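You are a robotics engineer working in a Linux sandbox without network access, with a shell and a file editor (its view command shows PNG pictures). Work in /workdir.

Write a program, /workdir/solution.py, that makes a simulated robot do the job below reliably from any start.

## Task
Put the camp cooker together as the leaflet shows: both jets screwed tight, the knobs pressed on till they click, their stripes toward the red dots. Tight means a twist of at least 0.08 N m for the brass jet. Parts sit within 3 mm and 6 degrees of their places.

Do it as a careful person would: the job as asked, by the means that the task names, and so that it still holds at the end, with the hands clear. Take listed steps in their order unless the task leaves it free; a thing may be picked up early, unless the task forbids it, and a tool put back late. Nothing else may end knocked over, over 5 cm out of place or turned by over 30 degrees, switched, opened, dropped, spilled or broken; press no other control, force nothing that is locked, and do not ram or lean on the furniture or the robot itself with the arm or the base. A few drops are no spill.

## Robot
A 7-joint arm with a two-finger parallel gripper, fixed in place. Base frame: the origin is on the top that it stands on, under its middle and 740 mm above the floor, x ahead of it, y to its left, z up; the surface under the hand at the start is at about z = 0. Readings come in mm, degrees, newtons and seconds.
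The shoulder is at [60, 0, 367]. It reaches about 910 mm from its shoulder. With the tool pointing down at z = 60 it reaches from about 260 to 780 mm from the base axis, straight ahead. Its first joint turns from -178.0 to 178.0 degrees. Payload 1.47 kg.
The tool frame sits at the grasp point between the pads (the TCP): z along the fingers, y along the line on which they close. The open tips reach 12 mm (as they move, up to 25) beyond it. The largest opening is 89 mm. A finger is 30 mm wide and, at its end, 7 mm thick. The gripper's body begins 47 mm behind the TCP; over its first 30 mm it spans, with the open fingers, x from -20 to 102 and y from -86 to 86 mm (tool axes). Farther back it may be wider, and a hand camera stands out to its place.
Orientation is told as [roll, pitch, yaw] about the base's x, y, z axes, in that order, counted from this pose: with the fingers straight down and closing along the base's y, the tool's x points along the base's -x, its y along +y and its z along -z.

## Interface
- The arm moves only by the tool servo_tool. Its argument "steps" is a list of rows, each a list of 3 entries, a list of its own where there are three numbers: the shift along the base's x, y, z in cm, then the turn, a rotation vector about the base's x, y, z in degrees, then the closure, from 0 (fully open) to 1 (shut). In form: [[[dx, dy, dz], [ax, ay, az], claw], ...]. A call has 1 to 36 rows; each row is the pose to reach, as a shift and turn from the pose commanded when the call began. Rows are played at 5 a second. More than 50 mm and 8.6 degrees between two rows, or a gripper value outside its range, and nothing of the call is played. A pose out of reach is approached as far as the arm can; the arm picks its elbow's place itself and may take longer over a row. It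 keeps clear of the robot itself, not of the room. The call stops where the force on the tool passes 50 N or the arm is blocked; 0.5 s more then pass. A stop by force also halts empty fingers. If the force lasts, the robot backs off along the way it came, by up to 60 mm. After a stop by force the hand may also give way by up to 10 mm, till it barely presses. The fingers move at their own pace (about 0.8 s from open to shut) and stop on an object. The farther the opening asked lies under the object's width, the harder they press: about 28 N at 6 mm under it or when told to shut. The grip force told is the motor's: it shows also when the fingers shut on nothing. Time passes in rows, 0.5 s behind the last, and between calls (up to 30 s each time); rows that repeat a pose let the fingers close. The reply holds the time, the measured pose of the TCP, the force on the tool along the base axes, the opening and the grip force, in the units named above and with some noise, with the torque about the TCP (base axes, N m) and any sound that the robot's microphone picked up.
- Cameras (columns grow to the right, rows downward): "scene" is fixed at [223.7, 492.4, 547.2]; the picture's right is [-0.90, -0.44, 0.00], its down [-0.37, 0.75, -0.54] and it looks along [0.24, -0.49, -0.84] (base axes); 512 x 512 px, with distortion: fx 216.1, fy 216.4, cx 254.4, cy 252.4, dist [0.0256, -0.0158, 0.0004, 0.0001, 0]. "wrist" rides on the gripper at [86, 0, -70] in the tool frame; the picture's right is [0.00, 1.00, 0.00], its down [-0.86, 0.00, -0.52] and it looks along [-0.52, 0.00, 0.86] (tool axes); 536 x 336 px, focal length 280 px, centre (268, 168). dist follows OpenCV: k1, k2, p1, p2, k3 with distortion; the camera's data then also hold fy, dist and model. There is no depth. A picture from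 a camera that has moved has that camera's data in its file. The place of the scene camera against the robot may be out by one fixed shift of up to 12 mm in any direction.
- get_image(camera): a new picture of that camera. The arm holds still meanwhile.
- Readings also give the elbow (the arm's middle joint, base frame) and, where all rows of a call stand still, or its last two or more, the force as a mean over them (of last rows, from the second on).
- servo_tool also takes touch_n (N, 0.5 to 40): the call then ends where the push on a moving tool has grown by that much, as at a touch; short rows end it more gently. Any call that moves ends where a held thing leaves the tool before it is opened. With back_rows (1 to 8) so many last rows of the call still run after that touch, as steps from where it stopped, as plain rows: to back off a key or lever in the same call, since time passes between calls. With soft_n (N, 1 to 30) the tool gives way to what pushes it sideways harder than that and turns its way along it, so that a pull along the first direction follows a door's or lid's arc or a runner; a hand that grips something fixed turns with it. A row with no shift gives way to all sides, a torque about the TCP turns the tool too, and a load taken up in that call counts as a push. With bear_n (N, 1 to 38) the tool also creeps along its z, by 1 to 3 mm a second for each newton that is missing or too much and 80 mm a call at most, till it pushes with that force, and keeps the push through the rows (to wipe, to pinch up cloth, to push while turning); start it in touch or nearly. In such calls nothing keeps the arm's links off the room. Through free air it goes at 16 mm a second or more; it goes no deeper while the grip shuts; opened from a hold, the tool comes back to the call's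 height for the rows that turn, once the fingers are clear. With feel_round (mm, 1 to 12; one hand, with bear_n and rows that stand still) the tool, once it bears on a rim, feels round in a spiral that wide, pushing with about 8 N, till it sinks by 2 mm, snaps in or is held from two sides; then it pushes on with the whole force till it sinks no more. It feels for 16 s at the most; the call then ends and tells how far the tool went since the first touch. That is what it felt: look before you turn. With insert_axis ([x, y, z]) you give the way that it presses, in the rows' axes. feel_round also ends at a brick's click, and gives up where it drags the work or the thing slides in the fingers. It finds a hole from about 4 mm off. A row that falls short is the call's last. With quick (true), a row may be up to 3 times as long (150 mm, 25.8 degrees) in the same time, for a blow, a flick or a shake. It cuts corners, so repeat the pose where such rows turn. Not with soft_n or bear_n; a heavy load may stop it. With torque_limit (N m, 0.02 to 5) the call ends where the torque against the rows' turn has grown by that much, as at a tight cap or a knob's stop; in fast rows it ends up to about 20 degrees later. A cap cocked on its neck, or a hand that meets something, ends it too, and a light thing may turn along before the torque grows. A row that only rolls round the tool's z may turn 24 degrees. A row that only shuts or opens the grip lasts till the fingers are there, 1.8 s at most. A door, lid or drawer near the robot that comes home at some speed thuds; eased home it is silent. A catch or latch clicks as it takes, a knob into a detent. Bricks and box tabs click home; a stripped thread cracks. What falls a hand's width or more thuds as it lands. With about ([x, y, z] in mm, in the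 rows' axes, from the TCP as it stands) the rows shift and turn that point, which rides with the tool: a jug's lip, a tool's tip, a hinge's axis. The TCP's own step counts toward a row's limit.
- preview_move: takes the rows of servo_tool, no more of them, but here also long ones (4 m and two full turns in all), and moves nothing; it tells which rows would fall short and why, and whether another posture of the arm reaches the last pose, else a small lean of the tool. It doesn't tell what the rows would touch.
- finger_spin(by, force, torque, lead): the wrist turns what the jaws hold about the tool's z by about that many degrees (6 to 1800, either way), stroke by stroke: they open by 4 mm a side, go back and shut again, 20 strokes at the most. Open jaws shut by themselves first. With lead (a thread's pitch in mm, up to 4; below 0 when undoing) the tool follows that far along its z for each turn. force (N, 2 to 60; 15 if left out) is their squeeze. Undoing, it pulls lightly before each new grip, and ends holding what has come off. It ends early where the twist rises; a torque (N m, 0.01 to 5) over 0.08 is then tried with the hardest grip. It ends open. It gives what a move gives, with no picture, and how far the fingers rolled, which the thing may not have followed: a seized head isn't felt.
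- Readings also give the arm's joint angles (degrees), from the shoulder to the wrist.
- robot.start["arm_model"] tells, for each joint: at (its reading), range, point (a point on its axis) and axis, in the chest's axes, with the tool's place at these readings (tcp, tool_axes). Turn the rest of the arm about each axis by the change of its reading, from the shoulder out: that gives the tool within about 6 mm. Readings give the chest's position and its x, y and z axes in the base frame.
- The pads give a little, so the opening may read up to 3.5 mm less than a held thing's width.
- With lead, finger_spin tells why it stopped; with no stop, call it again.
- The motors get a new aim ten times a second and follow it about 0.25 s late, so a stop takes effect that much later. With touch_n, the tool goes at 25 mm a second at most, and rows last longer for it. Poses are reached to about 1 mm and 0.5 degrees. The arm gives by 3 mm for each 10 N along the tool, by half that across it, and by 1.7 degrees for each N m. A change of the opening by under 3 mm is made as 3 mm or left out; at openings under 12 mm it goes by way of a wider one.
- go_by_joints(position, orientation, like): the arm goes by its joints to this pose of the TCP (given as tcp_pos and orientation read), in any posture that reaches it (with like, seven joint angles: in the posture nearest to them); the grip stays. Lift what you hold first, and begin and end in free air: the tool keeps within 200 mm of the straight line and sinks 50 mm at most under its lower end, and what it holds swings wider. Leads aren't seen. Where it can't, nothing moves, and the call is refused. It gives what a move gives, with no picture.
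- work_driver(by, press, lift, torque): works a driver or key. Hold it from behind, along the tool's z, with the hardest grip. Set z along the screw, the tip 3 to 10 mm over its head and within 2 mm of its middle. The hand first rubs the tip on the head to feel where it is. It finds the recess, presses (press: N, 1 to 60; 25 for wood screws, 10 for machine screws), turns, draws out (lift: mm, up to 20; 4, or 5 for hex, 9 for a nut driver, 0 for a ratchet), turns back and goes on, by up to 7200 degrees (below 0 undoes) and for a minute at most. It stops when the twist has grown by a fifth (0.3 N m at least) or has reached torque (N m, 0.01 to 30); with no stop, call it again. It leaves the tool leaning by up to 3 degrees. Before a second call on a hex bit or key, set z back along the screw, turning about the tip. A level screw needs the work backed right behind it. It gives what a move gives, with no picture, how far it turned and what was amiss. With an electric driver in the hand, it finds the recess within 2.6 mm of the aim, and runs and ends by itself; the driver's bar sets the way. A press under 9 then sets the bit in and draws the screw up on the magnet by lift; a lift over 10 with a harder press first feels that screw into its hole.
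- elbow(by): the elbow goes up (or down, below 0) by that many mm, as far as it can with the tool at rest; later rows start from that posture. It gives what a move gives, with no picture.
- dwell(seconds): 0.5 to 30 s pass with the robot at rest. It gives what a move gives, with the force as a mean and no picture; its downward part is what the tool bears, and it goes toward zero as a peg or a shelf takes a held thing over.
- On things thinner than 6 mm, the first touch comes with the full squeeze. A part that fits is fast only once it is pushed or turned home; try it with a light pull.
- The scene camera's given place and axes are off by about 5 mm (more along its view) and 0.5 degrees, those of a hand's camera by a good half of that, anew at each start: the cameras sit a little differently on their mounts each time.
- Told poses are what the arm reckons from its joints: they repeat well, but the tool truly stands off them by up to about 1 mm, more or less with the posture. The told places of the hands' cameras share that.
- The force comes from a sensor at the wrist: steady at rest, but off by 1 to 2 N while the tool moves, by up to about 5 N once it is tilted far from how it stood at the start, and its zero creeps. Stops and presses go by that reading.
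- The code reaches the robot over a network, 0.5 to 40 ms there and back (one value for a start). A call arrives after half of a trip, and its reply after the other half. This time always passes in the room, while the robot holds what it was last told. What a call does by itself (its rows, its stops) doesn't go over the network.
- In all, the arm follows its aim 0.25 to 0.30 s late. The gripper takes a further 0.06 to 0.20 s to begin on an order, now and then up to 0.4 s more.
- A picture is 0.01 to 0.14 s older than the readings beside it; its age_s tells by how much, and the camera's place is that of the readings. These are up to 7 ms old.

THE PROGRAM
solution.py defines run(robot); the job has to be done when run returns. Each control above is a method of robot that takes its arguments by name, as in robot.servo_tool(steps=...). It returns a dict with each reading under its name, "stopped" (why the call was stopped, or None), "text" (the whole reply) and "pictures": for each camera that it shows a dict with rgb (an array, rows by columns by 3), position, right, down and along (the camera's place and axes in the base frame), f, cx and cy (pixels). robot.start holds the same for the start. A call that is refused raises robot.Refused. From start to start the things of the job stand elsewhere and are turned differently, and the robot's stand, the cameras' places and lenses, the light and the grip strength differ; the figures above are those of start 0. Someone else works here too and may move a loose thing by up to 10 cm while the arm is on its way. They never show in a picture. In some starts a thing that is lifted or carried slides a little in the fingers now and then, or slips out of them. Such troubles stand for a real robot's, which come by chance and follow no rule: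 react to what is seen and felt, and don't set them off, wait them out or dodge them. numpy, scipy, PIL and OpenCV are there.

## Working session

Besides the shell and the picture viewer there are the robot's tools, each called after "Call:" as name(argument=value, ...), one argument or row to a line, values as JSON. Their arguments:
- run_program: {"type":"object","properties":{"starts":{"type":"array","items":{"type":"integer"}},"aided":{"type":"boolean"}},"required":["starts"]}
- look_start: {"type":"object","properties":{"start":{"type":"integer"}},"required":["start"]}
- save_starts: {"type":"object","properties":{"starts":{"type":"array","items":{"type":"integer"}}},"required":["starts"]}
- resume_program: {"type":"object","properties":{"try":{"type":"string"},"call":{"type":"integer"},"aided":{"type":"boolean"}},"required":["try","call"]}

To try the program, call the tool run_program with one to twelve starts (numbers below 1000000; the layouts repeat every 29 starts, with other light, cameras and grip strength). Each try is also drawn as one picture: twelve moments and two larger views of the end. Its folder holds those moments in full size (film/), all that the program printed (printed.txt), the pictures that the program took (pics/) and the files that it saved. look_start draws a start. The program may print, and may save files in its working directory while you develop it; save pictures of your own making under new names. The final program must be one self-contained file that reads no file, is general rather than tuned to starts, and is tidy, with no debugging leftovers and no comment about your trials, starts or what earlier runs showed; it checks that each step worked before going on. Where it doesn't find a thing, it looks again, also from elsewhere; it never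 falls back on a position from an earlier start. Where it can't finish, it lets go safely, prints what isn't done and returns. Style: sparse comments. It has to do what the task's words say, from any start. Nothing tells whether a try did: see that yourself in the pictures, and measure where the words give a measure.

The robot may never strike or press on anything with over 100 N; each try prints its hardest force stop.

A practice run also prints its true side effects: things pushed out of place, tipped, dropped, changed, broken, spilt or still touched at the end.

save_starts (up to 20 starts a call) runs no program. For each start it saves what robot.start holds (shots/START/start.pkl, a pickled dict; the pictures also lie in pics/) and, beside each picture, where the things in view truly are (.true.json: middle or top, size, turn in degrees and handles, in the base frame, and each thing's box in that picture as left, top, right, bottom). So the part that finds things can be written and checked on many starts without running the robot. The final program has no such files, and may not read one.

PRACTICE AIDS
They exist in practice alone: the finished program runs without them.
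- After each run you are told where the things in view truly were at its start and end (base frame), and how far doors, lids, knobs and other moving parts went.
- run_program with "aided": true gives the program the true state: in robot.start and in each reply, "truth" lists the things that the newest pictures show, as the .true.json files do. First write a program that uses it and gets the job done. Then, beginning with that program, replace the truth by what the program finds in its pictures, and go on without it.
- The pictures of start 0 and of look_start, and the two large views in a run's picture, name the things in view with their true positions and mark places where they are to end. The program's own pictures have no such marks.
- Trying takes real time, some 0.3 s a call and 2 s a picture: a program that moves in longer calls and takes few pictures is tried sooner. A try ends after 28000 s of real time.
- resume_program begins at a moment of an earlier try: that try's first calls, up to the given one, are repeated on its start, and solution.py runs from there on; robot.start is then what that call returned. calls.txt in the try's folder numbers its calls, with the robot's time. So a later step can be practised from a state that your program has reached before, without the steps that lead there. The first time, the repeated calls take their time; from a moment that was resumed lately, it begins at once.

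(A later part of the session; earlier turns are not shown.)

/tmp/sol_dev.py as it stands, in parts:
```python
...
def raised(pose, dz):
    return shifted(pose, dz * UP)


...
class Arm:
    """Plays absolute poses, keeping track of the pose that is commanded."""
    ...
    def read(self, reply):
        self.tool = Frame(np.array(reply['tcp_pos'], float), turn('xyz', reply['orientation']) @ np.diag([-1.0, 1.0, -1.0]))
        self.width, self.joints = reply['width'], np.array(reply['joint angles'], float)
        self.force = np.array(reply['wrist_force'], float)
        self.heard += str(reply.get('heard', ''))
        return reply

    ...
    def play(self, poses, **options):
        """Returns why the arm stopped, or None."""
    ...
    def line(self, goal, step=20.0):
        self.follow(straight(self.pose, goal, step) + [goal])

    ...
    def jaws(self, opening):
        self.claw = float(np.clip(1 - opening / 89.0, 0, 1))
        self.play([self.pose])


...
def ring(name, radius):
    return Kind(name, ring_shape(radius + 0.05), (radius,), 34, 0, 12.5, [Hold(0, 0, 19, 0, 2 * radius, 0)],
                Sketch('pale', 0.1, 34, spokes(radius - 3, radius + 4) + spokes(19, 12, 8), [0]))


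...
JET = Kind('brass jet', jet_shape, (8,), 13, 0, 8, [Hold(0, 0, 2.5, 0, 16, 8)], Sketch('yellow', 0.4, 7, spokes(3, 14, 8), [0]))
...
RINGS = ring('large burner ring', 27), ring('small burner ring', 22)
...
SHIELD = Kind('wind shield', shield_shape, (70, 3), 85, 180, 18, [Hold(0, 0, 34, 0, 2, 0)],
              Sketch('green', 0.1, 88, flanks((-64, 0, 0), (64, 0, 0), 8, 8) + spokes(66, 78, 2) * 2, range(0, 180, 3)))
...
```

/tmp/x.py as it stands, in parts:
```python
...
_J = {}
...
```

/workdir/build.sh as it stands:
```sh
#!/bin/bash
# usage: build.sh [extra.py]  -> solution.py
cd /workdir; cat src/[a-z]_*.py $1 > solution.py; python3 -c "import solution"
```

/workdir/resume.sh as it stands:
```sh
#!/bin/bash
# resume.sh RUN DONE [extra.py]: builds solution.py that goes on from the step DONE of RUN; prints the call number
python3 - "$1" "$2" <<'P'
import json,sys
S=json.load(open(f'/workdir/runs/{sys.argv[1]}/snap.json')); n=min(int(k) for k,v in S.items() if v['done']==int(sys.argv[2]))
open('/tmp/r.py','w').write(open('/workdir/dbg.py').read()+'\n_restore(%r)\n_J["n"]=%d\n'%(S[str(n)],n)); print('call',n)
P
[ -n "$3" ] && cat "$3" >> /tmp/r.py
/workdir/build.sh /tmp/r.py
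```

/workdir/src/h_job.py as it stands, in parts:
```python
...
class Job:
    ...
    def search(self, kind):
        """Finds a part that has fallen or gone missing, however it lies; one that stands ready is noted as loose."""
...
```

Call:
run_program(
  starts=[97,101,102,103,104,105,106],
  aided=true,
)

```text
start 97: the program ran to its end; ended at 1019 s after 473 calls; force stops 0; side effects: none; picture: runs/075_start97/film.png
truly, at the start (base frame, mm): cooker case middle [335.0, -26.0, 39.0], turned -102.0 degrees; drip dish middle [181.0, 431.0, 7.0], turned -44.0 degrees; large burner ring middle [479.0, -547.0, 17.0], turned -86.0 degrees; large burner cap middle [237.0, -459.0, 8.0], turned 170.0 degrees; pan support middle [177.0, 283.0, 31.0], turned -32.0 degrees; drip dish middle [436.0, -311.0, 7.0], turned -92.0 degrees; small burner ring middle [340.0, -357.0, 17.0], turned -75.0 degrees; small burner cap middle [271.0, -315.0, 8.0], turned -91.0 degrees; pan support middle [151.0, -337.0, 31.0], turned 84.0 degrees; wind shield middle [362.0, 260.0, 49.0], turned -88.0 degrees; wind shield middle [404.0, 262.0, 49.0], turned -88.0 degrees; wind shield middle [446.0, 263.0, 49.0], turned -88.0 degrees; wind shield middle [488.0, 265.0, 49.0], turned -88.0 degrees; gas knob middle [267.0, -550.0, 13.0], turned 84.0 degrees; gas knob middle [536.0, -337.0, 13.0], turned 13.0 degrees; shield rack middle [423.0, 263.0, 13.0], turned -88.0 degrees
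truly, at the end (base frame, mm): cooker case middle [334.0, -26.0, 39.0], turned -102.0 degrees; drip dish middle [365.0, 57.0, 62.0], turned -114.0 degrees; large burner ring middle [364.0, 56.0, 74.0], turned -24.0 degrees; large burner cap middle [363.0, 57.0, 93.0], turned -112.0 degrees; pan support middle [364.0, 56.0, 86.0], turned -102.0 degrees; drip dish middle [330.0, -100.0, 62.0], turned -74.0 degrees; small burner ring middle [332.0, -100.0, 74.0], turned -47.0 degrees; small burner cap middle [332.0, -100.0, 93.0], turned -52.0 degrees; pan support middle [331.0, -100.0, 86.0], turned 169.0 degrees; wind shield middle [376.0, 135.0, 98.0], turned 168.0 degrees; wind shield middle [443.0, 36.0, 98.0], turned -102.0 degrees; wind shield middle [413.0, -113.0, 98.0], turned 78.0 degrees; wind shield middle [311.0, -177.0, 98.0], turned 168.0 degrees; gas knob middle [272.0, 76.0, 70.0], turned -102.0 degrees; gas knob middle [239.0, -80.0, 70.0], turned -102.0 degrees; cooker leaflet middle [658.0, -80.0, 133.0], turned -89.0 degrees
tilts [2, 0, 1, 0]
VERDICT all right
[54 #14 70s] SURVEY 16 of 16 [339.3 -19.7   0. ] -101.8 [ 3.6 -0.4 -2.2  0.  -0.1 -0.1  0.1 -0.1 -0. ] [562. -
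END 1019.3 todo []

start 101: the program ran to its end; ended at 1042 s after 490 calls; force stops 0; side effects: none; picture: runs/075_start101/film.png
truly, at the start (base frame, mm): cooker case middle [301.0, 33.0, 39.0], turned -95.0 degrees; drip dish middle [325.0, 458.0, 7.0], turned 42.0 degrees; large burner ring middle [355.0, -385.0, 17.0], turned -101.0 degrees; large burner cap middle [228.0, -435.0, 8.0], turned 36.0 degrees; pan support middle [188.0, 458.0, 31.0], turned -9.0 degrees; drip dish middle [452.0, -246.0, 7.0], turned 1.0 degrees; small burner ring middle [566.0, -371.0, 17.0], turned 1.0 degrees; small burner cap middle [263.0, -351.0, 8.0], turned -82.0 degrees; pan support middle [467.0, -376.0, 31.0], turned -89.0 degrees; wind shield middle [333.0, 310.0, 49.0], turned -90.0 degrees; wind shield middle [375.0, 310.0, 49.0], turned -90.0 degrees; wind shield middle [417.0, 310.0, 49.0], turned -90.0 degrees; wind shield middle [459.0, 310.0, 49.0], turned -90.0 degrees; brass jet middle [310.0, -269.0, 7.0], turned -85.0 degrees; gas knob middle [477.0, -485.0, 13.0], turned 101.0 degrees; brass jet middle [348.0, -242.0, 7.0], turned -69.0 degrees
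truly, at the end (base frame, mm): cooker case middle [301.0, 33.0, 39.0], turned -95.0 degrees; drip dish middle [307.0, -41.0, 62.0], turned -13.0 degrees; large burner ring middle [320.0, 119.0, 74.0], turned -26.0 degrees; large burner cap middle [320.0, 119.0, 93.0], turned 131.0 degrees; pan support middle [320.0, 120.0, 86.0], turned -95.0 degrees; drip dish middle [320.0, 120.0, 62.0], turned 46.0 degrees; small burner ring middle [306.0, -40.0, 74.0], turned 36.0 degrees; small burner cap middle [307.0, -41.0, 93.0], turned -27.0 degrees; pan support middle [307.0, -41.0, 86.0], turned -95.0 degrees; wind shield middle [324.0, 199.0, 98.0], turned 175.0 degrees; wind shield middle [401.0, 107.0, 98.0], turned -95.0 degrees; wind shield middle [389.0, -43.0, 98.0], turned 85.0 degrees; wind shield middle [297.0, -121.0, 98.0], turned 175.0 degrees; gas knob middle [213.0, -33.0, 70.0], turned -95.0 degrees; gas knob middle [226.0, 127.0, 70.0], turned -95.0 degrees; cooker leaflet middle [657.0, -31.0, 133.0], turned -97.0 degrees
tilts [0, 0, 0, 2]
VERDICT 10 gas knob [160.3  -0.    0. ] tilt 0 yaw -0
[55 #14 71s] SURVEY 16 of 16 [305.  40.   0.] -95.0 [ 0.9  2.4  5.1 -0.   0.1 -0.3  0.1 -0.   0.2] [566. -16. 
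END 1042.3 todo []

start 102: the program ran to its end; ended at 1587 s after 760 calls; force stops 0; side effects: none; picture: runs/075_start102/film.png
truly, at the start (base frame, mm): cooker case middle [267.0, -3.0, 39.0], turned -94.0 degrees; drip dish middle [135.0, 457.0, 7.0], turned -9.0 degrees; large burner ring middle [339.0, -389.0, 17.0], turned 84.0 degrees; large burner cap middle [209.0, -401.0, 8.0], turned 179.0 degrees; pan support middle [137.0, 262.0, 31.0], turned -17.0 degrees; drip dish middle [370.0, -291.0, 7.0], turned -81.0 degrees; small burner ring middle [83.0, -467.0, 17.0], turned 169.0 degrees; small burner cap middle [228.0, -290.0, 8.0], turned 23.0 degrees; pan support middle [458.0, -413.0, 31.0], turned -96.0 degrees; wind shield middle [291.0, 283.0, 49.0], turned -98.0 degrees; wind shield middle [332.0, 277.0, 49.0], turned -98.0 degrees; wind shield middle [374.0, 271.0, 49.0], turned -98.0 degrees; wind shield middle [415.0, 266.0, 49.0], turned -98.0 degrees; brass jet middle [195.0, -225.0, 7.0], turned -41.0 degrees; gas knob middle [10.0, -226.0, 13.0], turned -66.0 degrees; brass jet middle [108.0, -245.0, 7.0], turned 6.0 degrees
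truly, at the end (base frame, mm): cooker case middle [266.0, -3.0, 39.0], turned -94.0 degrees; drip dish middle [273.0, -77.0, 62.0], turned -112.0 degrees; large burner ring middle [283.0, 83.0, 74.0], turned 151.0 degrees; large burner cap middle [284.0, 83.0, 93.0], turned -95.0 degrees; pan support middle [283.0, 83.0, 86.0], turned -94.0 degrees; drip dish middle [283.0, 83.0, 62.0], turned -25.0 degrees; small burner ring middle [273.0, -77.0, 74.0], turned -125.0 degrees; small burner cap middle [274.0, -77.0, 93.0], turned 60.0 degrees; pan support middle [274.0, -77.0, 86.0], turned -93.0 degrees; wind shield middle [365.0, 73.0, 98.0], turned -94.0 degrees; wind shield middle [357.0, -77.0, 98.0], turned 86.0 degrees; wind shield middle [263.0, -158.0, 98.0], turned 176.0 degrees; wind shield middle [284.0, 163.0, 98.0], turned 176.0 degrees; gas knob middle [179.0, -71.0, 70.0], turned -93.0 degrees; gas knob middle [190.0, 89.0, 70.0], turned -93.0 degrees; cooker leaflet middle [610.0, -50.0, 133.0], turned -86.0 degrees
tilts [0, 2, 1, 0]
VERDICT 10 gas knob [160.   -0.4   0. ] tilt 0 yaw 1
[51 #14 70s] SURVEY 16 of 16 [269.6   3.5   0. ] -93.7 [ 0.3 -2.  -2.  -0.2  0.1  0.4 -0.  -0.1  0. ] [514. -5
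[65 #16 111s] TROUBLE stopped in row 15: the held thing left the tool; the commanded pose is now the measured 
[84 #20 141s] SEEK brass jet 1.91 [ 386.4 -184.5    7.4] tilt 88 [(array([ 387., -184.,    8.]), 87)]
[84 #20 141s] REGRIP cost 42 [ 393.2 -191.8   26.4] tw -17 0 -> 0 -85
[109 #24 193s] SEEK brass jet 1.96 [ 446.5 -162.3    7.1] tilt 90 [(array([ 447., -162.,    8.]), 87)]
[109 #24 193s] REGRIP cost 22 [ 440.6 -159.4   28.4] tw -3 10 -> -50.0 -8
[141 #28 256s] SEEK brass jet 1.95 [ 110.4 -366.5    6.9] tilt 2 [(array([ 111., -366.,    7.]), 0)]
[152 #30 277s] TROUBLE the held thing left the tool; the commanded pose is now the measured one
[169 #34 304s] SEEK brass jet 1.95 [ 265.9 -206.     7. ] tilt 1 [(array([ 266., -206.,    7.]), 0)]
[409 #74 883s] TROUBLE stopped in row 11: the held thing left the tool; the commanded pose is now the measured
END 1587.0 todo []

start 103: the program ran to its end; ended at 1005 s after 471 calls; force stops 0; side effects: none; picture: runs/075_start103/film.png
truly, at the start (base frame, mm): cooker case middle [282.0, 58.0, 39.0], turned -91.0 degrees; drip dish middle [236.0, 507.0, 7.0], turned -90.0 degrees; large burner ring middle [247.0, -275.0, 17.0], turned -121.0 degrees; large burner cap middle [135.0, -291.0, 8.0], turned -18.0 degrees; pan support middle [135.0, 381.0, 31.0], turned 58.0 degrees; drip dish middle [421.0, -254.0, 7.0], turned -84.0 degrees; small burner ring middle [499.0, -111.0, 17.0], turned 76.0 degrees; small burner cap middle [238.0, -193.0, 8.0], turned -176.0 degrees; pan support middle [515.0, -391.0, 31.0], turned 21.0 degrees; wind shield middle [360.0, 366.0, 49.0], turned -101.0 degrees; wind shield middle [401.0, 357.0, 49.0], turned -101.0 degrees; wind shield middle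 [443.0, 349.0, 49.0], turned -101.0 degrees; wind shield middle [484.0, 341.0, 49.0], turned -101.0 degrees; gas knob middle [349.0, -394.0, 13.0], turned -85.0 degrees; brass jet middle [515.0, -262.0, 7.0], turned -62.0 degrees; gas knob middle [518.0, -23.0, 13.0], turned 165.0 degrees
truly, at the end (base frame, mm): cooker case middle [282.0, 58.0, 39.0], turned -91.0 degrees; drip dish middle [292.0, -15.0, 62.0], turned -169.0 degrees; large burner ring middle [295.0, 146.0, 74.0], turned -32.0 degrees; large burner cap middle [294.0, 145.0, 93.0], turned 91.0 degrees; pan support middle [295.0, 145.0, 86.0], turned -1.0 degrees; drip dish middle [294.0, 145.0, 62.0], turned -35.0 degrees; small burner ring middle [293.0, -14.0, 74.0], turned 106.0 degrees; small burner cap middle [293.0, -14.0, 93.0], turned -126.0 degrees; pan support middle [293.0, -14.0, 86.0], turned 89.0 degrees; wind shield middle [291.0, 224.0, 98.0], turned 179.0 degrees; wind shield middle [376.0, 140.0, 98.0], turned -91.0 degrees; wind shield middle [288.0, -95.0, 98.0], turned 180.0 degrees; wind shield middle [377.0, -12.0, 98.0], turned 89.0 degrees; gas knob middle [201.0, 146.0, 70.0], turned -91.0 degrees; gas knob middle [199.0, -14.0, 70.0], turned -91.0 degrees; cooker leaflet middle [658.0, 48.0, 133.0], turned -88.0 degrees
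tilts [2, 0, 0, 2]
VERDICT all right
[52 #14 68s] SURVEY 16 of 16 [285.1  65.6   0. ] -90.4 [-1.  -1.7  7.5  0.2 -0.  -0.2 -0.  -0.  -0.1] [558.  4
END 1005.2 todo []

start 104: the program ran to its end; ended at 1046 s after 506 calls; force stops 0; side effects: none; picture: runs/075_start104/film.png
truly, at the start (base frame, mm): cooker case middle [370.0, 92.0, 39.0], turned -83.0 degrees; drip dish middle [-16.0, 459.0, 7.0], turned 116.0 degrees; large burner ring middle [280.0, -230.0, 17.0], turned 5.0 degrees; large burner cap middle [147.0, -298.0, 8.0], turned -85.0 degrees; pan support middle [159.0, 262.0, 31.0], turned 73.0 degrees; drip dish middle [410.0, -167.0, 7.0], turned -88.0 degrees; small burner ring middle [537.0, -189.0, 17.0], turned 83.0 degrees; small burner cap middle [180.0, -201.0, 8.0], turned -43.0 degrees; pan support middle [450.0, -290.0, 31.0], turned -90.0 degrees; wind shield middle [384.0, 436.0, 49.0], turned -110.0 degrees; wind shield middle [423.0, 421.0, 49.0], turned -110.0 degrees; wind shield middle [462.0, 407.0, 49.0], turned -110.0 degrees; wind shield middle [502.0, 392.0, 49.0], turned -110.0 degrees; gas knob middle [190.0, -71.0, 13.0], turned -35.0 degrees; brass jet middle [536.0, -303.0, 7.0], turned 17.0 degrees; gas knob middle [269.0, -379.0, 13.0], turned -25.0 degrees
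truly, at the end (base frame, mm): cooker case middle [370.0, 92.0, 39.0], turned -82.0 degrees; drip dish middle [392.0, 20.0, 62.0], turned 23.0 degrees; large burner ring middle [370.0, 180.0, 74.0], turned 79.0 degrees; large burner cap middle [370.0, 179.0, 93.0], turned 12.0 degrees; pan support middle [370.0, 179.0, 86.0], turned 8.0 degrees; drip dish middle [370.0, 180.0, 62.0], turned -41.0 degrees; small burner ring middle [391.0, 21.0, 74.0], turned -155.0 degrees; small burner cap middle [391.0, 21.0, 93.0], turned 20.0 degrees; pan support middle [392.0, 21.0, 86.0], turned -82.0 degrees; wind shield middle [355.0, 259.0, 98.0], turned -172.0 degrees; wind shield middle [452.0, 186.0, 98.0], turned -82.0 degrees; wind shield middle [473.0, 37.0, 98.0], turned 98.0 degrees; wind shield middle [398.0, -59.0, 98.0], turned -172.0 degrees; gas knob middle [298.0, 8.0, 70.0], turned -82.0 degrees; gas knob middle [277.0, 167.0, 70.0], turned -82.0 degrees; cooker leaflet middle [617.0, 91.0, 133.0], turned -92.0 degrees
tilts [0, 0, 1, 0]
VERDICT all right
[52 #14 68s] SURVEY 16 of 16 [371.9  98.6   0. ] -82.7 [-0.7  2.4 -5.2  0.1  0.1 -0.3  0.1 -0.1  0.2] [520.  9
[76 #17 230s] BRASS JET [ 163.  -132.8] cost 15 lean 15 detour r165 b-52 t32 r417 b68 t0
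[334 #57 723s] GAS KNOB [189.8 -70.4] cost 17 lean 18 detour r145 b-28 t24 r388 b-40 t30
END 1046.1 todo []

start 105: the program ran to its end; ended at 1078 s after 521 calls; force stops 0; side effects: none; picture: runs/075_start105/film.png
truly, at the start (base frame, mm): cooker case middle [363.0, 155.0, 39.0], turned -89.0 degrees; drip dish middle [74.0, 474.0, 7.0], turned -146.0 degrees; large burner ring middle [170.0, -142.0, 17.0], turned 61.0 degrees; large burner cap middle [245.0, -230.0, 8.0], turned -75.0 degrees; pan support middle [113.0, 333.0, 31.0], turned 107.0 degrees; drip dish middle [385.0, -91.0, 7.0], turned -89.0 degrees; small burner ring middle [468.0, -315.0, 17.0], turned 18.0 degrees; small burner cap middle [356.0, -301.0, 8.0], turned 62.0 degrees; pan support middle [559.0, -194.0, 31.0], turned 88.0 degrees; wind shield middle [397.0, 444.0, 49.0], turned -70.0 degrees; wind shield middle [436.0, 458.0, 49.0], turned -70.0 degrees; wind shield middle [476.0, 473.0, 49.0], turned -70.0 degrees; wind shield middle [515.0, 487.0, 49.0], turned -70.0 degrees; gas knob middle [293.0, -108.0, 13.0], turned 141.0 degrees; gas knob middle [519.0, -108.0, 13.0], turned -77.0 degrees; cooker leaflet middle [644.0, 149.0, 133.0], turned -96.0 degrees
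truly, at the end (base frame, mm): cooker case middle [363.0, 154.0, 39.0], turned -89.0 degrees; drip dish middle [376.0, 81.0, 62.0], turned 145.0 degrees; large burner ring middle [373.0, 242.0, 74.0], turned 151.0 degrees; large burner cap middle [373.0, 242.0, 93.0], turned 15.0 degrees; pan support middle [376.0, 82.0, 86.0], turned 1.0 degrees; drip dish middle [373.0, 242.0, 62.0], turned -59.0 degrees; small burner ring middle [376.0, 82.0, 74.0], turned 68.0 degrees; small burner cap middle [376.0, 82.0, 93.0], turned 123.0 degrees; pan support middle [373.0, 241.0, 86.0], turned 91.0 degrees; wind shield middle [458.0, 88.0, 98.0], turned -89.0 degrees; wind shield middle [373.0, 3.0, 98.0], turned -179.0 degrees; wind shield middle [367.0, 323.0, 98.0], turned -179.0 degrees; wind shield middle [455.0, 240.0, 98.0], turned -88.0 degrees; gas knob middle [279.0, 240.0, 70.0], turned -88.0 degrees; gas knob middle [282.0, 80.0, 70.0], turned -89.0 degrees; cooker leaflet middle [644.0, 149.0, 133.0], turned -96.0 degrees
tilts [0, 2, 2, 0]
VERDICT all right
[52 #14 69s] SURVEY 16 of 16 [365.8 161.9   0. ] -89.2 [-1.  -1.1  0.6  0.1  0.1  0.2  0.   0.1  0.6] [548. 15
[82 #17 236s] BRASS JET [209.  -37.3] cost 16 lean 18 detour r151 b-14 t4 r448 b68 t0
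[339 #58 741s] GAS KNOB [ 520.3 -108.7] cost 9 lean 0 detour r472 b-13 t-112 r389 b-40 t-60
END 1077.5 todo []

start 106: the program ran to its end; ended at 1214 s after 582 calls; force stops 0; side effects: none; picture: runs/075_start106/film.png
truly, at the start (base frame, mm): cooker case middle [287.0, 73.0, 39.0], turned -93.0 degrees; drip dish middle [130.0, 483.0, 7.0], turned -146.0 degrees; large burner ring middle [411.0, -468.0, 17.0], turned -173.0 degrees; large burner cap middle [193.0, -394.0, 8.0], turned 100.0 degrees; pan support middle [187.0, 347.0, 31.0], turned 174.0 degrees; drip dish middle [422.0, -206.0, 7.0], turned -81.0 degrees; small burner ring middle [475.0, -74.0, 17.0], turned 114.0 degrees; small burner cap middle [325.0, -256.0, 8.0], turned -88.0 degrees; pan support middle [557.0, -304.0, 31.0], turned -146.0 degrees; wind shield middle [377.0, 384.0, 49.0], turned -79.0 degrees; wind shield middle [419.0, 392.0, 49.0], turned -79.0 degrees; wind shield middle [460.0, 399.0, 49.0], turned -79.0 degrees; wind shield middle [501.0, 407.0, 49.0], turned -79.0 degrees; gas knob middle [313.0, -381.0, 13.0], turned -86.0 degrees; gas knob middle [515.0, -178.0, 13.0], turned 71.0 degrees; cooker leaflet middle [658.0, -12.0, 133.0], turned -88.0 degrees
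truly, at the end (base frame, mm): cooker case middle [286.0, 73.0, 39.0], turned -93.0 degrees; drip dish middle [303.0, 160.0, 62.0], turned 141.0 degrees; large burner ring middle [303.0, 160.0, 74.0], turned -95.0 degrees; large burner cap middle [304.0, 161.0, 93.0], turned -152.0 degrees; pan support middle [303.0, 160.0, 86.0], turned 87.0 degrees; drip dish middle [294.0, 0.0, 62.0], turned -54.0 degrees; small burner ring middle [294.0, -1.0, 74.0], turned 122.0 degrees; small burner cap middle [294.0, 0.0, 93.0], turned -42.0 degrees; pan support middle [294.0, 0.0, 86.0], turned -93.0 degrees; wind shield middle [303.0, 240.0, 98.0], turned 177.0 degrees; wind shield middle [386.0, 151.0, 98.0], turned -93.0 degrees; wind shield middle [376.0, -1.0, 98.0], turned -93.0 degrees; wind shield middle [285.0, -80.0, 98.0], turned 177.0 degrees; gas knob middle [209.0, 165.0, 70.0], turned -93.0 degrees; gas knob middle [200.0, 5.0, 70.0], turned -93.0 degrees; cooker leaflet middle [658.0, -12.0, 133.0], turned -88.0 degrees
tilts [0, 2, 0, 0]
VERDICT all right
[52 #14 70s] SURVEY 16 of 16 [290.   80.1   0. ] -93.1 [-1.4 -1.8 -1.  -0.1  0.1 -0.1 -0.  -0.1  0. ] [562. -1
[162 #30 463s] TROUBLE stopped in row 15: the held thing left the tool; the commanded pose is now the measured
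[186 #38 513s] SEEK large burner ring 1.58 [ 423.6 -335.5   24.8] tilt 67 [(array([ 424., -335.,   25.]), 67)]
[186 #38 513s] REGRIP cost 2 [ 436.1 -339.4   42.3] tw 25 20 -> -47.37231233232339 0
[214 #42 574s] SEEK large burner ring 2.03 [ 434.6 -362.5   17.2] tilt 1 [(array([ 435., -362.,   17.]), 0)]
[293 #56 700s] TROUBLE stopped in row 11: the held thing left the tool; the commanded pose is now the measured
[314 #60 732s] SEEK small burner cap 2.00 [ 310.6 -176.2    7.7] tilt 1 [(array([ 311., -176.,    8.]), 0)]
[401 #75 873s] GAS KNOB [ 514.8 -178.7] cost 19 lean 0 detour r488 b-21 t-59 r389 b-40 t30
END 1214.1 todo []
```

```bash
cd /workdir; cp -r src src_bak4; grep -E "TROUBLE|SEEK|REGRIP|DRAG" runs/075_start102/log.txt | tail -n +9 | cut -c1-120; sed -n 155,163p runs/074_start97/calls.txt; cat > /tmp/y.py <<'E'
_first = Job.survey
def _s(job):
    _first(job); ring = [p for p in job.loose if p.kind is RINGS[0]][0]
    job.loose = [p for p in job.loose if p is not ring]; job.astray = ring.frame.p
Job.survey = _s
_adv = Job.advance
def _a(job):
    if len(job.done) >= 5: job.todo = []; return
    return _adv(job)
Job.advance = _a
E
./resume.sh 074_start97 4 /tmp/y.py
```

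```text
[409 #74 883s] TROUBLE stopped in row 11: the held thing left the tool; the commanded pose is now the measured one
[439 #82 949s] SEEK gas knob 2.00 [448.5 -73.6  13.1] tilt 1 [(array([  10., -226.,   13.]), 0)]
[502 #89 1064s] TROUBLE stopped in row 20: the held thing left the tool; the commanded pose is now the measured one
[538 #97 1136s] SEEK gas knob 1.92 [ 123.8 -320.9   11.4] tilt 125 [(array([ 125., -321.,   11.]), 125)]
[538 #97 1136s] REGRIP cost 23 [ 121.4 -323.3   30.6] tw -57 35 -> -50.0 1
[544 #97 1160s] TROUBLE stopped in row 9: the held thing left the tool; the commanded pose is now the measured one
[574 #105 1233s] SEEK gas knob 1.95 [  92.3 -383.5   13.3] tilt 0 [(array([  93., -383.,   13.]), 0)]
155 463.8 s servo_tool
156 465.4 s servo_tool
157 466.1 s servo_tool
158 467.3 s servo_tool
159 468.7 s servo_tool
160 470.2 s servo_tool
161 475.5 s servo_tool
162 475.5 s get_image
163 480.3 s servo_tool
call 148
```

Call:
resume_program(
  try="074_start97",
  call=159,
  aided=true,
)

```text
start 97: the program ran to its end; ended at 571 s after 47 calls; force stops 0; side effects: none; picture: runs/076_start97/film.png
truly, at the start (base frame, mm): cooker case middle [335.0, -26.0, 39.0], turned -102.0 degrees; drip dish middle [181.0, 431.0, 7.0], turned -44.0 degrees; large burner ring middle [479.0, -547.0, 17.0], turned -86.0 degrees; large burner cap middle [237.0, -459.0, 8.0], turned 170.0 degrees; pan support middle [177.0, 283.0, 31.0], turned -32.0 degrees; drip dish middle [436.0, -311.0, 7.0], turned -92.0 degrees; small burner ring middle [340.0, -357.0, 17.0], turned -75.0 degrees; small burner cap middle [271.0, -315.0, 8.0], turned -91.0 degrees; pan support middle [151.0, -337.0, 31.0], turned 84.0 degrees; wind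 shield middle [362.0, 260.0, 49.0], turned -88.0 degrees; wind shield middle [404.0, 262.0, 49.0], turned -88.0 degrees; wind shield middle [446.0, 263.0, 49.0], turned -88.0 degrees; wind shield middle [488.0, 265.0, 49.0], turned -88.0 degrees; gas knob middle [267.0, -550.0, 13.0], turned 84.0 degrees; gas knob middle [536.0, -337.0, 13.0], turned 13.0 degrees; shield rack middle [423.0, 263.0, 13.0], turned -88.0 degrees
truly, at the end (base frame, mm): cooker case middle [335.0, -26.0, 39.0], turned -102.0 degrees; drip dish middle [364.0, 57.0, 62.0], turned -115.0 degrees; large burner ring middle [364.0, 57.0, 74.0], turned -33.0 degrees; large burner cap middle [237.0, -459.0, 8.0], turned 170.0 degrees; pan support middle [177.0, 283.0, 31.0], turned -32.0 degrees; drip dish middle [332.0, -99.0, 62.0], turned -73.0 degrees; small burner ring middle [340.0, -357.0, 17.0], turned -75.0 degrees; small burner cap middle [271.0, -315.0, 8.0], turned -91.0 degrees; pan support middle [151.0, -337.0, 31.0], turned 84.0 degrees; wind shield middle [362.0, 260.0, 49.0], turned -88.0 degrees; wind shield middle [404.0, 262.0, 49.0], turned -88.0 degrees; wind shield middle [446.0, 263.0, 49.0], turned -88.0 degrees; wind shield middle [488.0, 265.0, 49.0], turned -88.0 degrees; brass jet middle [364.0, 57.0, 76.0], turned -20.0 degrees; gas knob middle [267.0, -550.0, 13.0], turned 84.0 degrees; brass jet middle [331.0, -100.0, 76.0], turned 118.0 degrees
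[171 #8 522s] SEEK large burner ring 2.06 [ 519.1 -628.6   17.7] tilt 1 [(array([ 519., -628.,   17.]), 0)]
END 571.2 todo []
```

```bash
cd /workdir; grep -h spin runs/075_start97/log.txt | cut -c1-200; ./py <<'E'
import glob,re,collections
R=[];C=collections.Counter();H=collections.Counter()
for f in sorted(glob.glob('runs/0[5-7]*/log.txt')):
    tot=0
    for l in open(f):
        if ' spin ' in l:
            m=re.search(r'\] spin \[(.*?)\] (.*?) (-?[\d.]+) (\d+) \[(.*?)\]',l); tot+=float(m[3]); C[m[2]]+=1
            if 'twist' in m[2]: R.append((round(tot),f[5:16])); tot=0
        if 'heard' in l: H[re.sub(r'\[.*','',l.split('heard')[1].strip())]+=1
        if 'does not click' in l: print(f,l)
R.sort(); print(len(R),R[:6],R[len(R)//2],R[-4:]); print(C); print(H)
for f in sorted(glob.glob('runs/0[6-7]*/log.txt')):
    s=open(f).read()
    if 'WIND SHIELD' in s and '#14' in s[:20] and s.count('heard snap')!=2: print(f,s.count('snap'))
E
cat src/c_shapes.py src/d_case.py
```

```text
[73 #17 175s] spin [364.0, 56.8, 100.3] None 720.0 6 [0.0, 0.03, -0.01] 24.7
[76 #17 233s] spin [364.6, 56.8, 100.0] the twist at the wrist rose to the torque asked for 697.0 7 [0.02, -0.02, -0.01] 24.7
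[96 #20 316s] spin [331.1, -99.6, 101.5] None 720.0 6 [0.04, -0.01, -0.01] 24.7
[99 #20 367s] spin [331.4, -99.9, 99.0] None 720.0 6 [0.06, -0.02, -0.01] 24.3
[102 #20 380s] spin [331.4, -99.6, 101.5] the twist at the wrist rose to the torque asked for 1.0 2 [0.03, -0.03, -0.02] 24.3
107 [(1379, '055_start38'), (1379, '070_start67'), (1381, '073_start96'), (1385, '055_start36'), (1385, '073_start95'), (1386, '055_start37')] (1420, '060_start48') [(1442, '073_start96'), (1442, '075_start10'), (1456, '060_start46'), (5672, '055_start30')]
Counter({'None': 133, 'the twist at the wrist rose to the torque asked for': 107, 'the jaws are shut, and hold nothing': 4, 'the force on the tool passed its limit at 50 N (the readings': 1, 'the grip shut on nothing': 1})
Counter({'snap ': 87, 'thud ': 2})


# ---------------------------------------------------------------- shapes
# A shape maps the eye's place to rows of: point, outward, along, polarity (1: darker inside).

def circle(radius, z, count, polarity=0, at=(0, 0)):
    angles = (np.arange(count) + 0.5) * 2 * np.pi / count
    outward = np.column_stack([np.cos(angles), np.sin(angles), 0 * angles])
    return np.column_stack([outward * radius + [*at, z], outward, np.cross(UP, outward), 0 * angles + polarity])


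def stroke(a, b, outward, count, polarity):
    a, b = np.array(a, float), np.array(b, float)
    points = np.linspace(a, b, count + 2)[1:-1]
    return np.column_stack([points, np.tile([*outward, *(b - a) / np.linalg.norm(b - a), polarity], (count, 1))])


def polygon(corners, z, counts, polarity):
    points = [np.array([*c, z], float) for c in corners]
    return np.vstack([stroke(a, b, np.cross(b - a, UP) / np.linalg.norm(b - a), n, polarity)
                      for a, b, n in zip(points, points[1:] + points[:1], counts * 2)])


def rectangle(x, y, half_x, half_y, z, counts, polarity):
    return polygon([(x - half_x, y - half_y), (x + half_x, y - half_y), (x + half_x, y + half_y), (x - half_x, y + half_y)],
                   z, counts, polarity)


def outline(eye, profile, count, polarity):
    """The silhouette, from above, of a turned part with the given radii at the given heights."""
    rings = np.array([circle(radius, z, count, polarity) for radius, z in profile])
    slant = ((rings[..., :3] - eye) * rings[..., 3:6]).sum(2) / (eye[2] - rings[..., 2])
    return rings[slant.argmax(0), np.arange(count)]


def rod(eye, a, b, radius, count, polarity=1):
    a, b = np.array(a, float), np.array(b, float)
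    side = np.cross(b - a, a - eye)
    side /= np.linalg.norm(side) + 1e-9
    return np.vstack([stroke(a + s * radius * side, b + s * radius * side, s * side, count, polarity) for s in (-1, 1)])


def bar(eye, a, b, half_width, height, count):
    """The silhouette of a level bar whose top runs from a to b."""
    a, b = np.array(a, float), np.array(b, float)
    side = np.cross(b - a, UP) / np.linalg.norm(b - a)
    rows = []
    for outward in (side, -side):
        shift = outward * half_width - UP * height * ((eye - a) @ outward > half_width)
        rows.append(stroke(a + shift, b + shift, outward, count, 1))
    return np.vstack(rows)


def drum(*profile):
    return np.vstack([circle(radius, z, 24)[:, :3] for radius, z in profile])


def box(half_x, half_y, low, high):
    return np.array([(x, y, z) for x in (-half_x, half_x) for y in (-half_y, half_y) for z in (low, high)], float)


def solid(pieces, count=32):
    """The silhouette, from any side, of a part made of convex pieces that are given by their corners."""
    def shape(eye):
        sight = -eye / np.linalg.norm(eye)
        across = np.linalg.svd(sight[None])[2][1]
        plane = np.column_stack([across, np.cross(sight, across)])

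        def flat(points):
            return (1000 * (points - eye) @ plane / ((points - eye) @ sight)[:, None]).astype(np.float32)

        hulls, rows = [piece[cv2.convexHull(flat(piece), returnPoints=False)[:, 0]] for piece in pieces], []
        for hull in hulls:
            ways = np.roll(hull, -1, 0) - hull
            ends = np.cumsum([0, *np.linalg.norm(ways @ plane, axis=1)])
            share, index = np.modf(np.interp(np.linspace(0, ends[-1], count, endpoint=False), ends, np.arange(len(ends))))
            along = ways[index.astype(int)]
            points = hull[index.astype(int)] + share[:, None] * along
            outward = np.cross(along, points - eye)
            hidden = np.zeros(count, bool)
            for other in (flat(other) for other in hulls if other is not hull):
                hidden |= [cv2.pointPolygonTest(other, point, False) > 0 for point in flat(points).tolist()]
            rows.append(np.column_stack([points, *(v / np.linalg.norm(v, axis=1, keepdims=True) for v in (outward, along)),
                                         np.zeros(count)])[~hidden])
        return np.vstack(rows)
    return shape


def open_fingers(eye):
    return np.vstack([rows for s in (-1, 1) for rows in (
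        stroke((-11, s * 44.3, 10.45), (12, s * 44.3, 10.45), UP, 10, 1),
        stroke((-13.8, s * 44.3, 7), (-13.8, s * 44.3, -24), (-1, 0, 0), 10, 1),
        stroke((15, s * 47.5, 10.65), (15, s * 51, 10.65), UP, 6, 1),
        stroke((15, s * 51.9, 9), (15, s * 51.9, -3), (0, s, 0), 6, 1),
        stroke((15, s * 53, -10), (15, s * 53, -28), (0, s, 0), 6, 1))])


DECK, BURNER_Y, SPINDLE_Y, DOT_Y = 55.3, 9.1, -85.0, -62.0
SIDES = (-80.0, 80.0)
SLOTS = ((-159.9, 5.1, 90.0), (-75.9, 91.0, 0.0), (75.9, 91.0, 0.0), (159.9, 5.1, 90.0))
SLOT_TOP, RACK_FLOOR = 73.1, 6.0
CORNERS = ((41, 41), (-41, 41), (-41, -41), (41, -41))


def case_edges():
    rows = [stroke((-160, -104.4, DECK), (160, -104.4, DECK), (0, -1, 0), 24, -1)]
    for x in SIDES:
        rows += [circle(2.9, DECK, 12, 1, (x, DOT_Y)), circle(8, DECK, 16, 1, (x, SPINDLE_Y)),
                 polygon([(x - 30.6, -90.75), (x - 21.2, -90.75), (x - 25.9, -76)], DECK, [3, 4, 4], 1),
                 polygon([(x + 23.3, -89.8), (x + 28.5, -89.8), (x + 25.9, -81.5)], DECK, [2, 3, 3], 1)]
        rows += [circle(5.1, 63.1, 10, 1, (x + dx, BURNER_Y + dy)) for dx, dy in CORNERS]
    for x, y, yaw in SLOTS:
        rows.append(moved(rectangle(0, 0, 71, 2.9, SLOT_TOP, [16, 2], 1), upright(x, y, 0, yaw)))
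    return np.vstack(rows)


CASE_EDGES = case_edges()


def case_shape(eye):
    return CASE_EDGES


def marks(view):
    """The spots of a picture that are redder or bluer than their surroundings, as places on the deck."""
    logs = np.log(view.rgb + 8)
    red, green, blue = (logs - cv2.medianBlur((logs * 35).astype(np.uint8), 21) / 35).transpose(2, 0, 1)
    spots = []
    for tint in (red - np.maximum(green, blue), blue - red):
        _, _, stats, centres = cv2.connectedComponentsWithStats(((tint > 0.25) * view.free).astype(np.uint8))
        places = view.on_plane(centres[1:], DECK)
        area = stats[1:, 4] * (np.linalg.norm(places - view.camera.p, axis=1) / view.f) ** 2
        spots.append(places[(stats[1:, 4] >= 2) & (area > 5) & (area < 200)])
    return spots


def case_guesses(view):
    """Frames that fit a red dot with a blue flame mark at the right distance."""
    (dots, flames), flame = marks(view), np.array([-25.9, -85.8 - DOT_Y, 0])
    for dot in dots[:100]:
        for way in flames - dot:
            if abs(np.linalg.norm(way) - np.linalg.norm(flame)) < 3.5:
                yaw = np.degrees(np.arctan2(way[1], way[0]) - np.arctan2(flame[1], flame[0]))
                yield from (upright(*(dot - turn('z', yaw) @ [x, DOT_Y, 0])[:2], 0, yaw) for x in SIDES)


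def find_case(views, guesses=()):
    """The best fit of the cooker in any of the views, and the share of its edges that show."""
    best = None, 0.0
    for view in views:
        for guess in (*guesses, *case_guesses(view)):
            frame, _ = fit(case_shape, guess, [view], (10, 10, 4, 0.3, 0.3, 5), (10, 8, 6, 4, 3, 2, 1.5))
            merit = (np.abs(match(view, case_shape, frame, 1.5)[1]) < 0.9).sum() / len(CASE_EDGES)
            if merit > best[1]:
                best = frame, merit
    return best
```

```bash
cd /workdir && cat > /tmp/y.py <<'E'
def _run(robot):
    arm = Arm(robot); arm.claw = 1 - arm.width / 89
    def yaw():
        robot.get_image(camera='wrist')
        return [(t['centre'], t['yaw']) for t in _J['truth'] if t['name'] == JET.name and t['centre'][2] > 50]
    print('free', [robot.dwell(seconds=1)['wrist_torque'][2] for _ in range(3)], yaw())
    arm.jaws(0); arm.play([arm.pose] * 3); p = arm.pose
    for k in range(0, 16):
        arm.play([p._replace(heading=p.heading - 0.7 * k)] * 2); r = robot.dwell(seconds=1)
        print(k, r['orientation'][2], r['wrist_torque'][2], yaw() if k % 2 else '', r.get('heard', ''))
        if abs(r['wrist_torque'][2]) > 0.2: break
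    arm.jaws(30); arm.line(raised(arm.pose, 40)); _J['job'] = Job(robot); _J['job'].todo = []
E
cat dbg.py /tmp/y.py > /tmp/x.py; ./build.sh /tmp/x.py
```

```text
(no output)
```

Call:
resume_program(
  try="075_start97",
  call=76,
  aided=true,
)

```text
start 97: the program ran to its end; ended at 282 s after 48 calls; force stops 0; side effects: none; picture: runs/077_start97/film.png
truly, at the start (base frame, mm): cooker case middle [335.0, -26.0, 39.0], turned -102.0 degrees; drip dish middle [181.0, 431.0, 7.0], turned -44.0 degrees; large burner ring middle [479.0, -547.0, 17.0], turned -86.0 degrees; large burner cap middle [237.0, -459.0, 8.0], turned 170.0 degrees; pan support middle [177.0, 283.0, 31.0], turned -32.0 degrees; drip dish middle [436.0, -311.0, 7.0], turned -92.0 degrees; small burner ring middle [340.0, -357.0, 17.0], turned -75.0 degrees; small burner cap middle [271.0, -315.0, 8.0], turned -91.0 degrees; pan support middle [151.0, -337.0, 31.0], turned 84.0 degrees; wind shield middle [362.0, 260.0, 49.0], turned -88.0 degrees; wind shield middle [404.0, 262.0, 49.0], turned -88.0 degrees; wind shield middle [446.0, 263.0, 49.0], turned -88.0 degrees; wind shield middle [488.0, 265.0, 49.0], turned -88.0 degrees; gas knob middle [267.0, -550.0, 13.0], turned 84.0 degrees; gas knob middle [536.0, -337.0, 13.0], turned 13.0 degrees; shield rack middle [423.0, 263.0, 13.0], turned -88.0 degrees
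truly, at the end (base frame, mm): cooker case middle [335.0, -26.0, 39.0], turned -102.0 degrees; drip dish middle [181.0, 431.0, 7.0], turned -44.0 degrees; large burner cap middle [237.0, -459.0, 8.0], turned 170.0 degrees; pan support middle [177.0, 283.0, 31.0], turned -32.0 degrees; small burner cap middle [271.0, -315.0, 8.0], turned -91.0 degrees; pan support middle [151.0, -337.0, 31.0], turned 84.0 degrees; wind shield middle [362.0, 260.0, 49.0], turned -88.0 degrees; wind shield middle [404.0, 262.0, 49.0], turned -88.0 degrees; wind shield middle [446.0, 263.0, 49.0], turned -88.0 degrees; wind shield middle [488.0, 265.0, 49.0], turned -88.0 degrees; brass jet middle [364.0, 57.0, 76.0], turned -24.0 degrees; gas knob middle [267.0, -550.0, 13.0], turned 84.0 degrees; shield rack middle [423.0, 263.0, 13.0], turned -88.0 degrees; cooker leaflet middle [658.0, -80.0, 133.0], turned -89.0 degrees
free [-0.01, -0.01, -0.01] [([364.0, 57.0, 76.0], -24.0)]
0 -170.3 -0.02  
1 -171.0 -0.08 [([364.0, 57.0, 76.0], -24.0)] 
2 -171.6 -0.06  
3 -172.0 0.02 [([364.0, 57.0, 76.0], -24.0)] 
4 -173.1 -0.07  
5 -173.7 -0.06 [([364.0, 57.0, 76.0], -24.0)] 
6 -174.3 -0.05  
7 -174.9 -0.04 [([364.0, 57.0, 76.0], -24.0)] 
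8 -175.8 -0.02  
9 -176.3 -0.03 [([364.0, 57.0, 76.0], -24.0)] 
10 -177.0 -0.03  
11 -178.0 -0.05 [([364.0, 57.0, 76.0], -24.0)] 
12 -178.5 -0.01  
13 -179.0 0.0 [([364.0, 57.0, 76.0], -24.0)] 
14 179.8 -0.01  
15 179.3 -0.01 [([364.0, 57.0, 76.0], -24.0)] 

END 282.3 todo []
```

```bash
cd /workdir && ls && cat build.sh && cat resume.sh && cat /tmp/y.py && wc -l src/*.py && diff -r src src_bak4 && echo same
```

```text
_tmp.py
base.py
build.sh
cal.pkl
dbg.py
dev.py
drill0.py
drill1.py
drill2.py
drops.py
ed.py
exp1.py
geo1.py
geo2.py
geo3.py
ik.py
kin.py
pics
py
reg.sh
resume.sh
runs
shots
show.py
solution.py
src
src_bak1
src_bak2
src_bak3
src_bak4
src_v1
start0
t_again.py
t_again2.py
t_cal.py
t_cal2.py
t_cal3.py
t_case.py
t_find.py
t_fing.py
t_fuse.py
t_jet.py
t_leaf.py
t_leaf2.py
t_leaf3.py
t_lean.py
t_plan.py
t_plate.py
t_rest.py
t_route.py
t_slide.py
t_stray.py
t_surv.py
t_tab.py
tools_mont.py
truth.pkl
v
verdict.py
vis0.py
x1.py
x2.py
x3.py
x4.py
x5.py
x6.py
x7.py
x8.py
x9.py
xbase.py
xflat.py
xj.py
xk.py
#!/bin/bash
# usage: build.sh [extra.py]  -> solution.py
cd /workdir; cat src/[a-z]_*.py $1 > solution.py; python3 -c "import solution"
#!/bin/bash
# resume.sh RUN DONE [extra.py]: builds solution.py that goes on from the step DONE of RUN; prints the call number
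python3 - "$1" "$2" <<'P'
import json,sys
S=json.load(open(f'/workdir/runs/{sys.argv[1]}/snap.json')); n=min(int(k) for k,v in S.items() if v['done']==int(sys.argv[2]))
open('/tmp/r.py','w').write(open('/workdir/dbg.py').read()+'\n_restore(%r)\n_J["n"]=%d\n'%(S[str(n)],n)); print('call',n)
P
[ -n "$3" ] && cat "$3" >> /tmp/r.py
/workdir/build.sh /tmp/r.py
def _run(robot):
    arm = Arm(robot); arm.claw = 1 - arm.width / 89
    def yaw():
        robot.get_image(camera='wrist')
        return [(t['centre'], t['yaw']) for t in _J['truth'] if t['name'] == JET.name and t['centre'][2] > 50]
    print('free', [robot.dwell(seconds=1)['wrist_torque'][2] for _ in range(3)], yaw())
    arm.jaws(0); arm.play([arm.pose] * 3); p = arm.pose
    for k in range(0, 16):
        arm.play([p._replace(heading=p.heading - 0.7 * k)] * 2); r = robot.dwell(seconds=1)
        print(k, r['orientation'][2], r['wrist_torque'][2], yaw() if k % 2 else '', r.get('heard', ''))
        if abs(r['wrist_torque'][2]) > 0.2: break
    arm.jaws(30); arm.line(raised(arm.pose, 40)); _J['job'] = Job(robot); _J['job'].todo = []
  238 src/a_arm.py
  157 src/b_view.py
   95 src/c_shapes.py
   61 src/d_case.py
  119 src/e_parts.py
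  115 src/f_find.py
  148 src/f_stray.py
  181 src/g_room.py
  107 src/g_stray.py
  623 src/h_job.py
 1844 total
same
```

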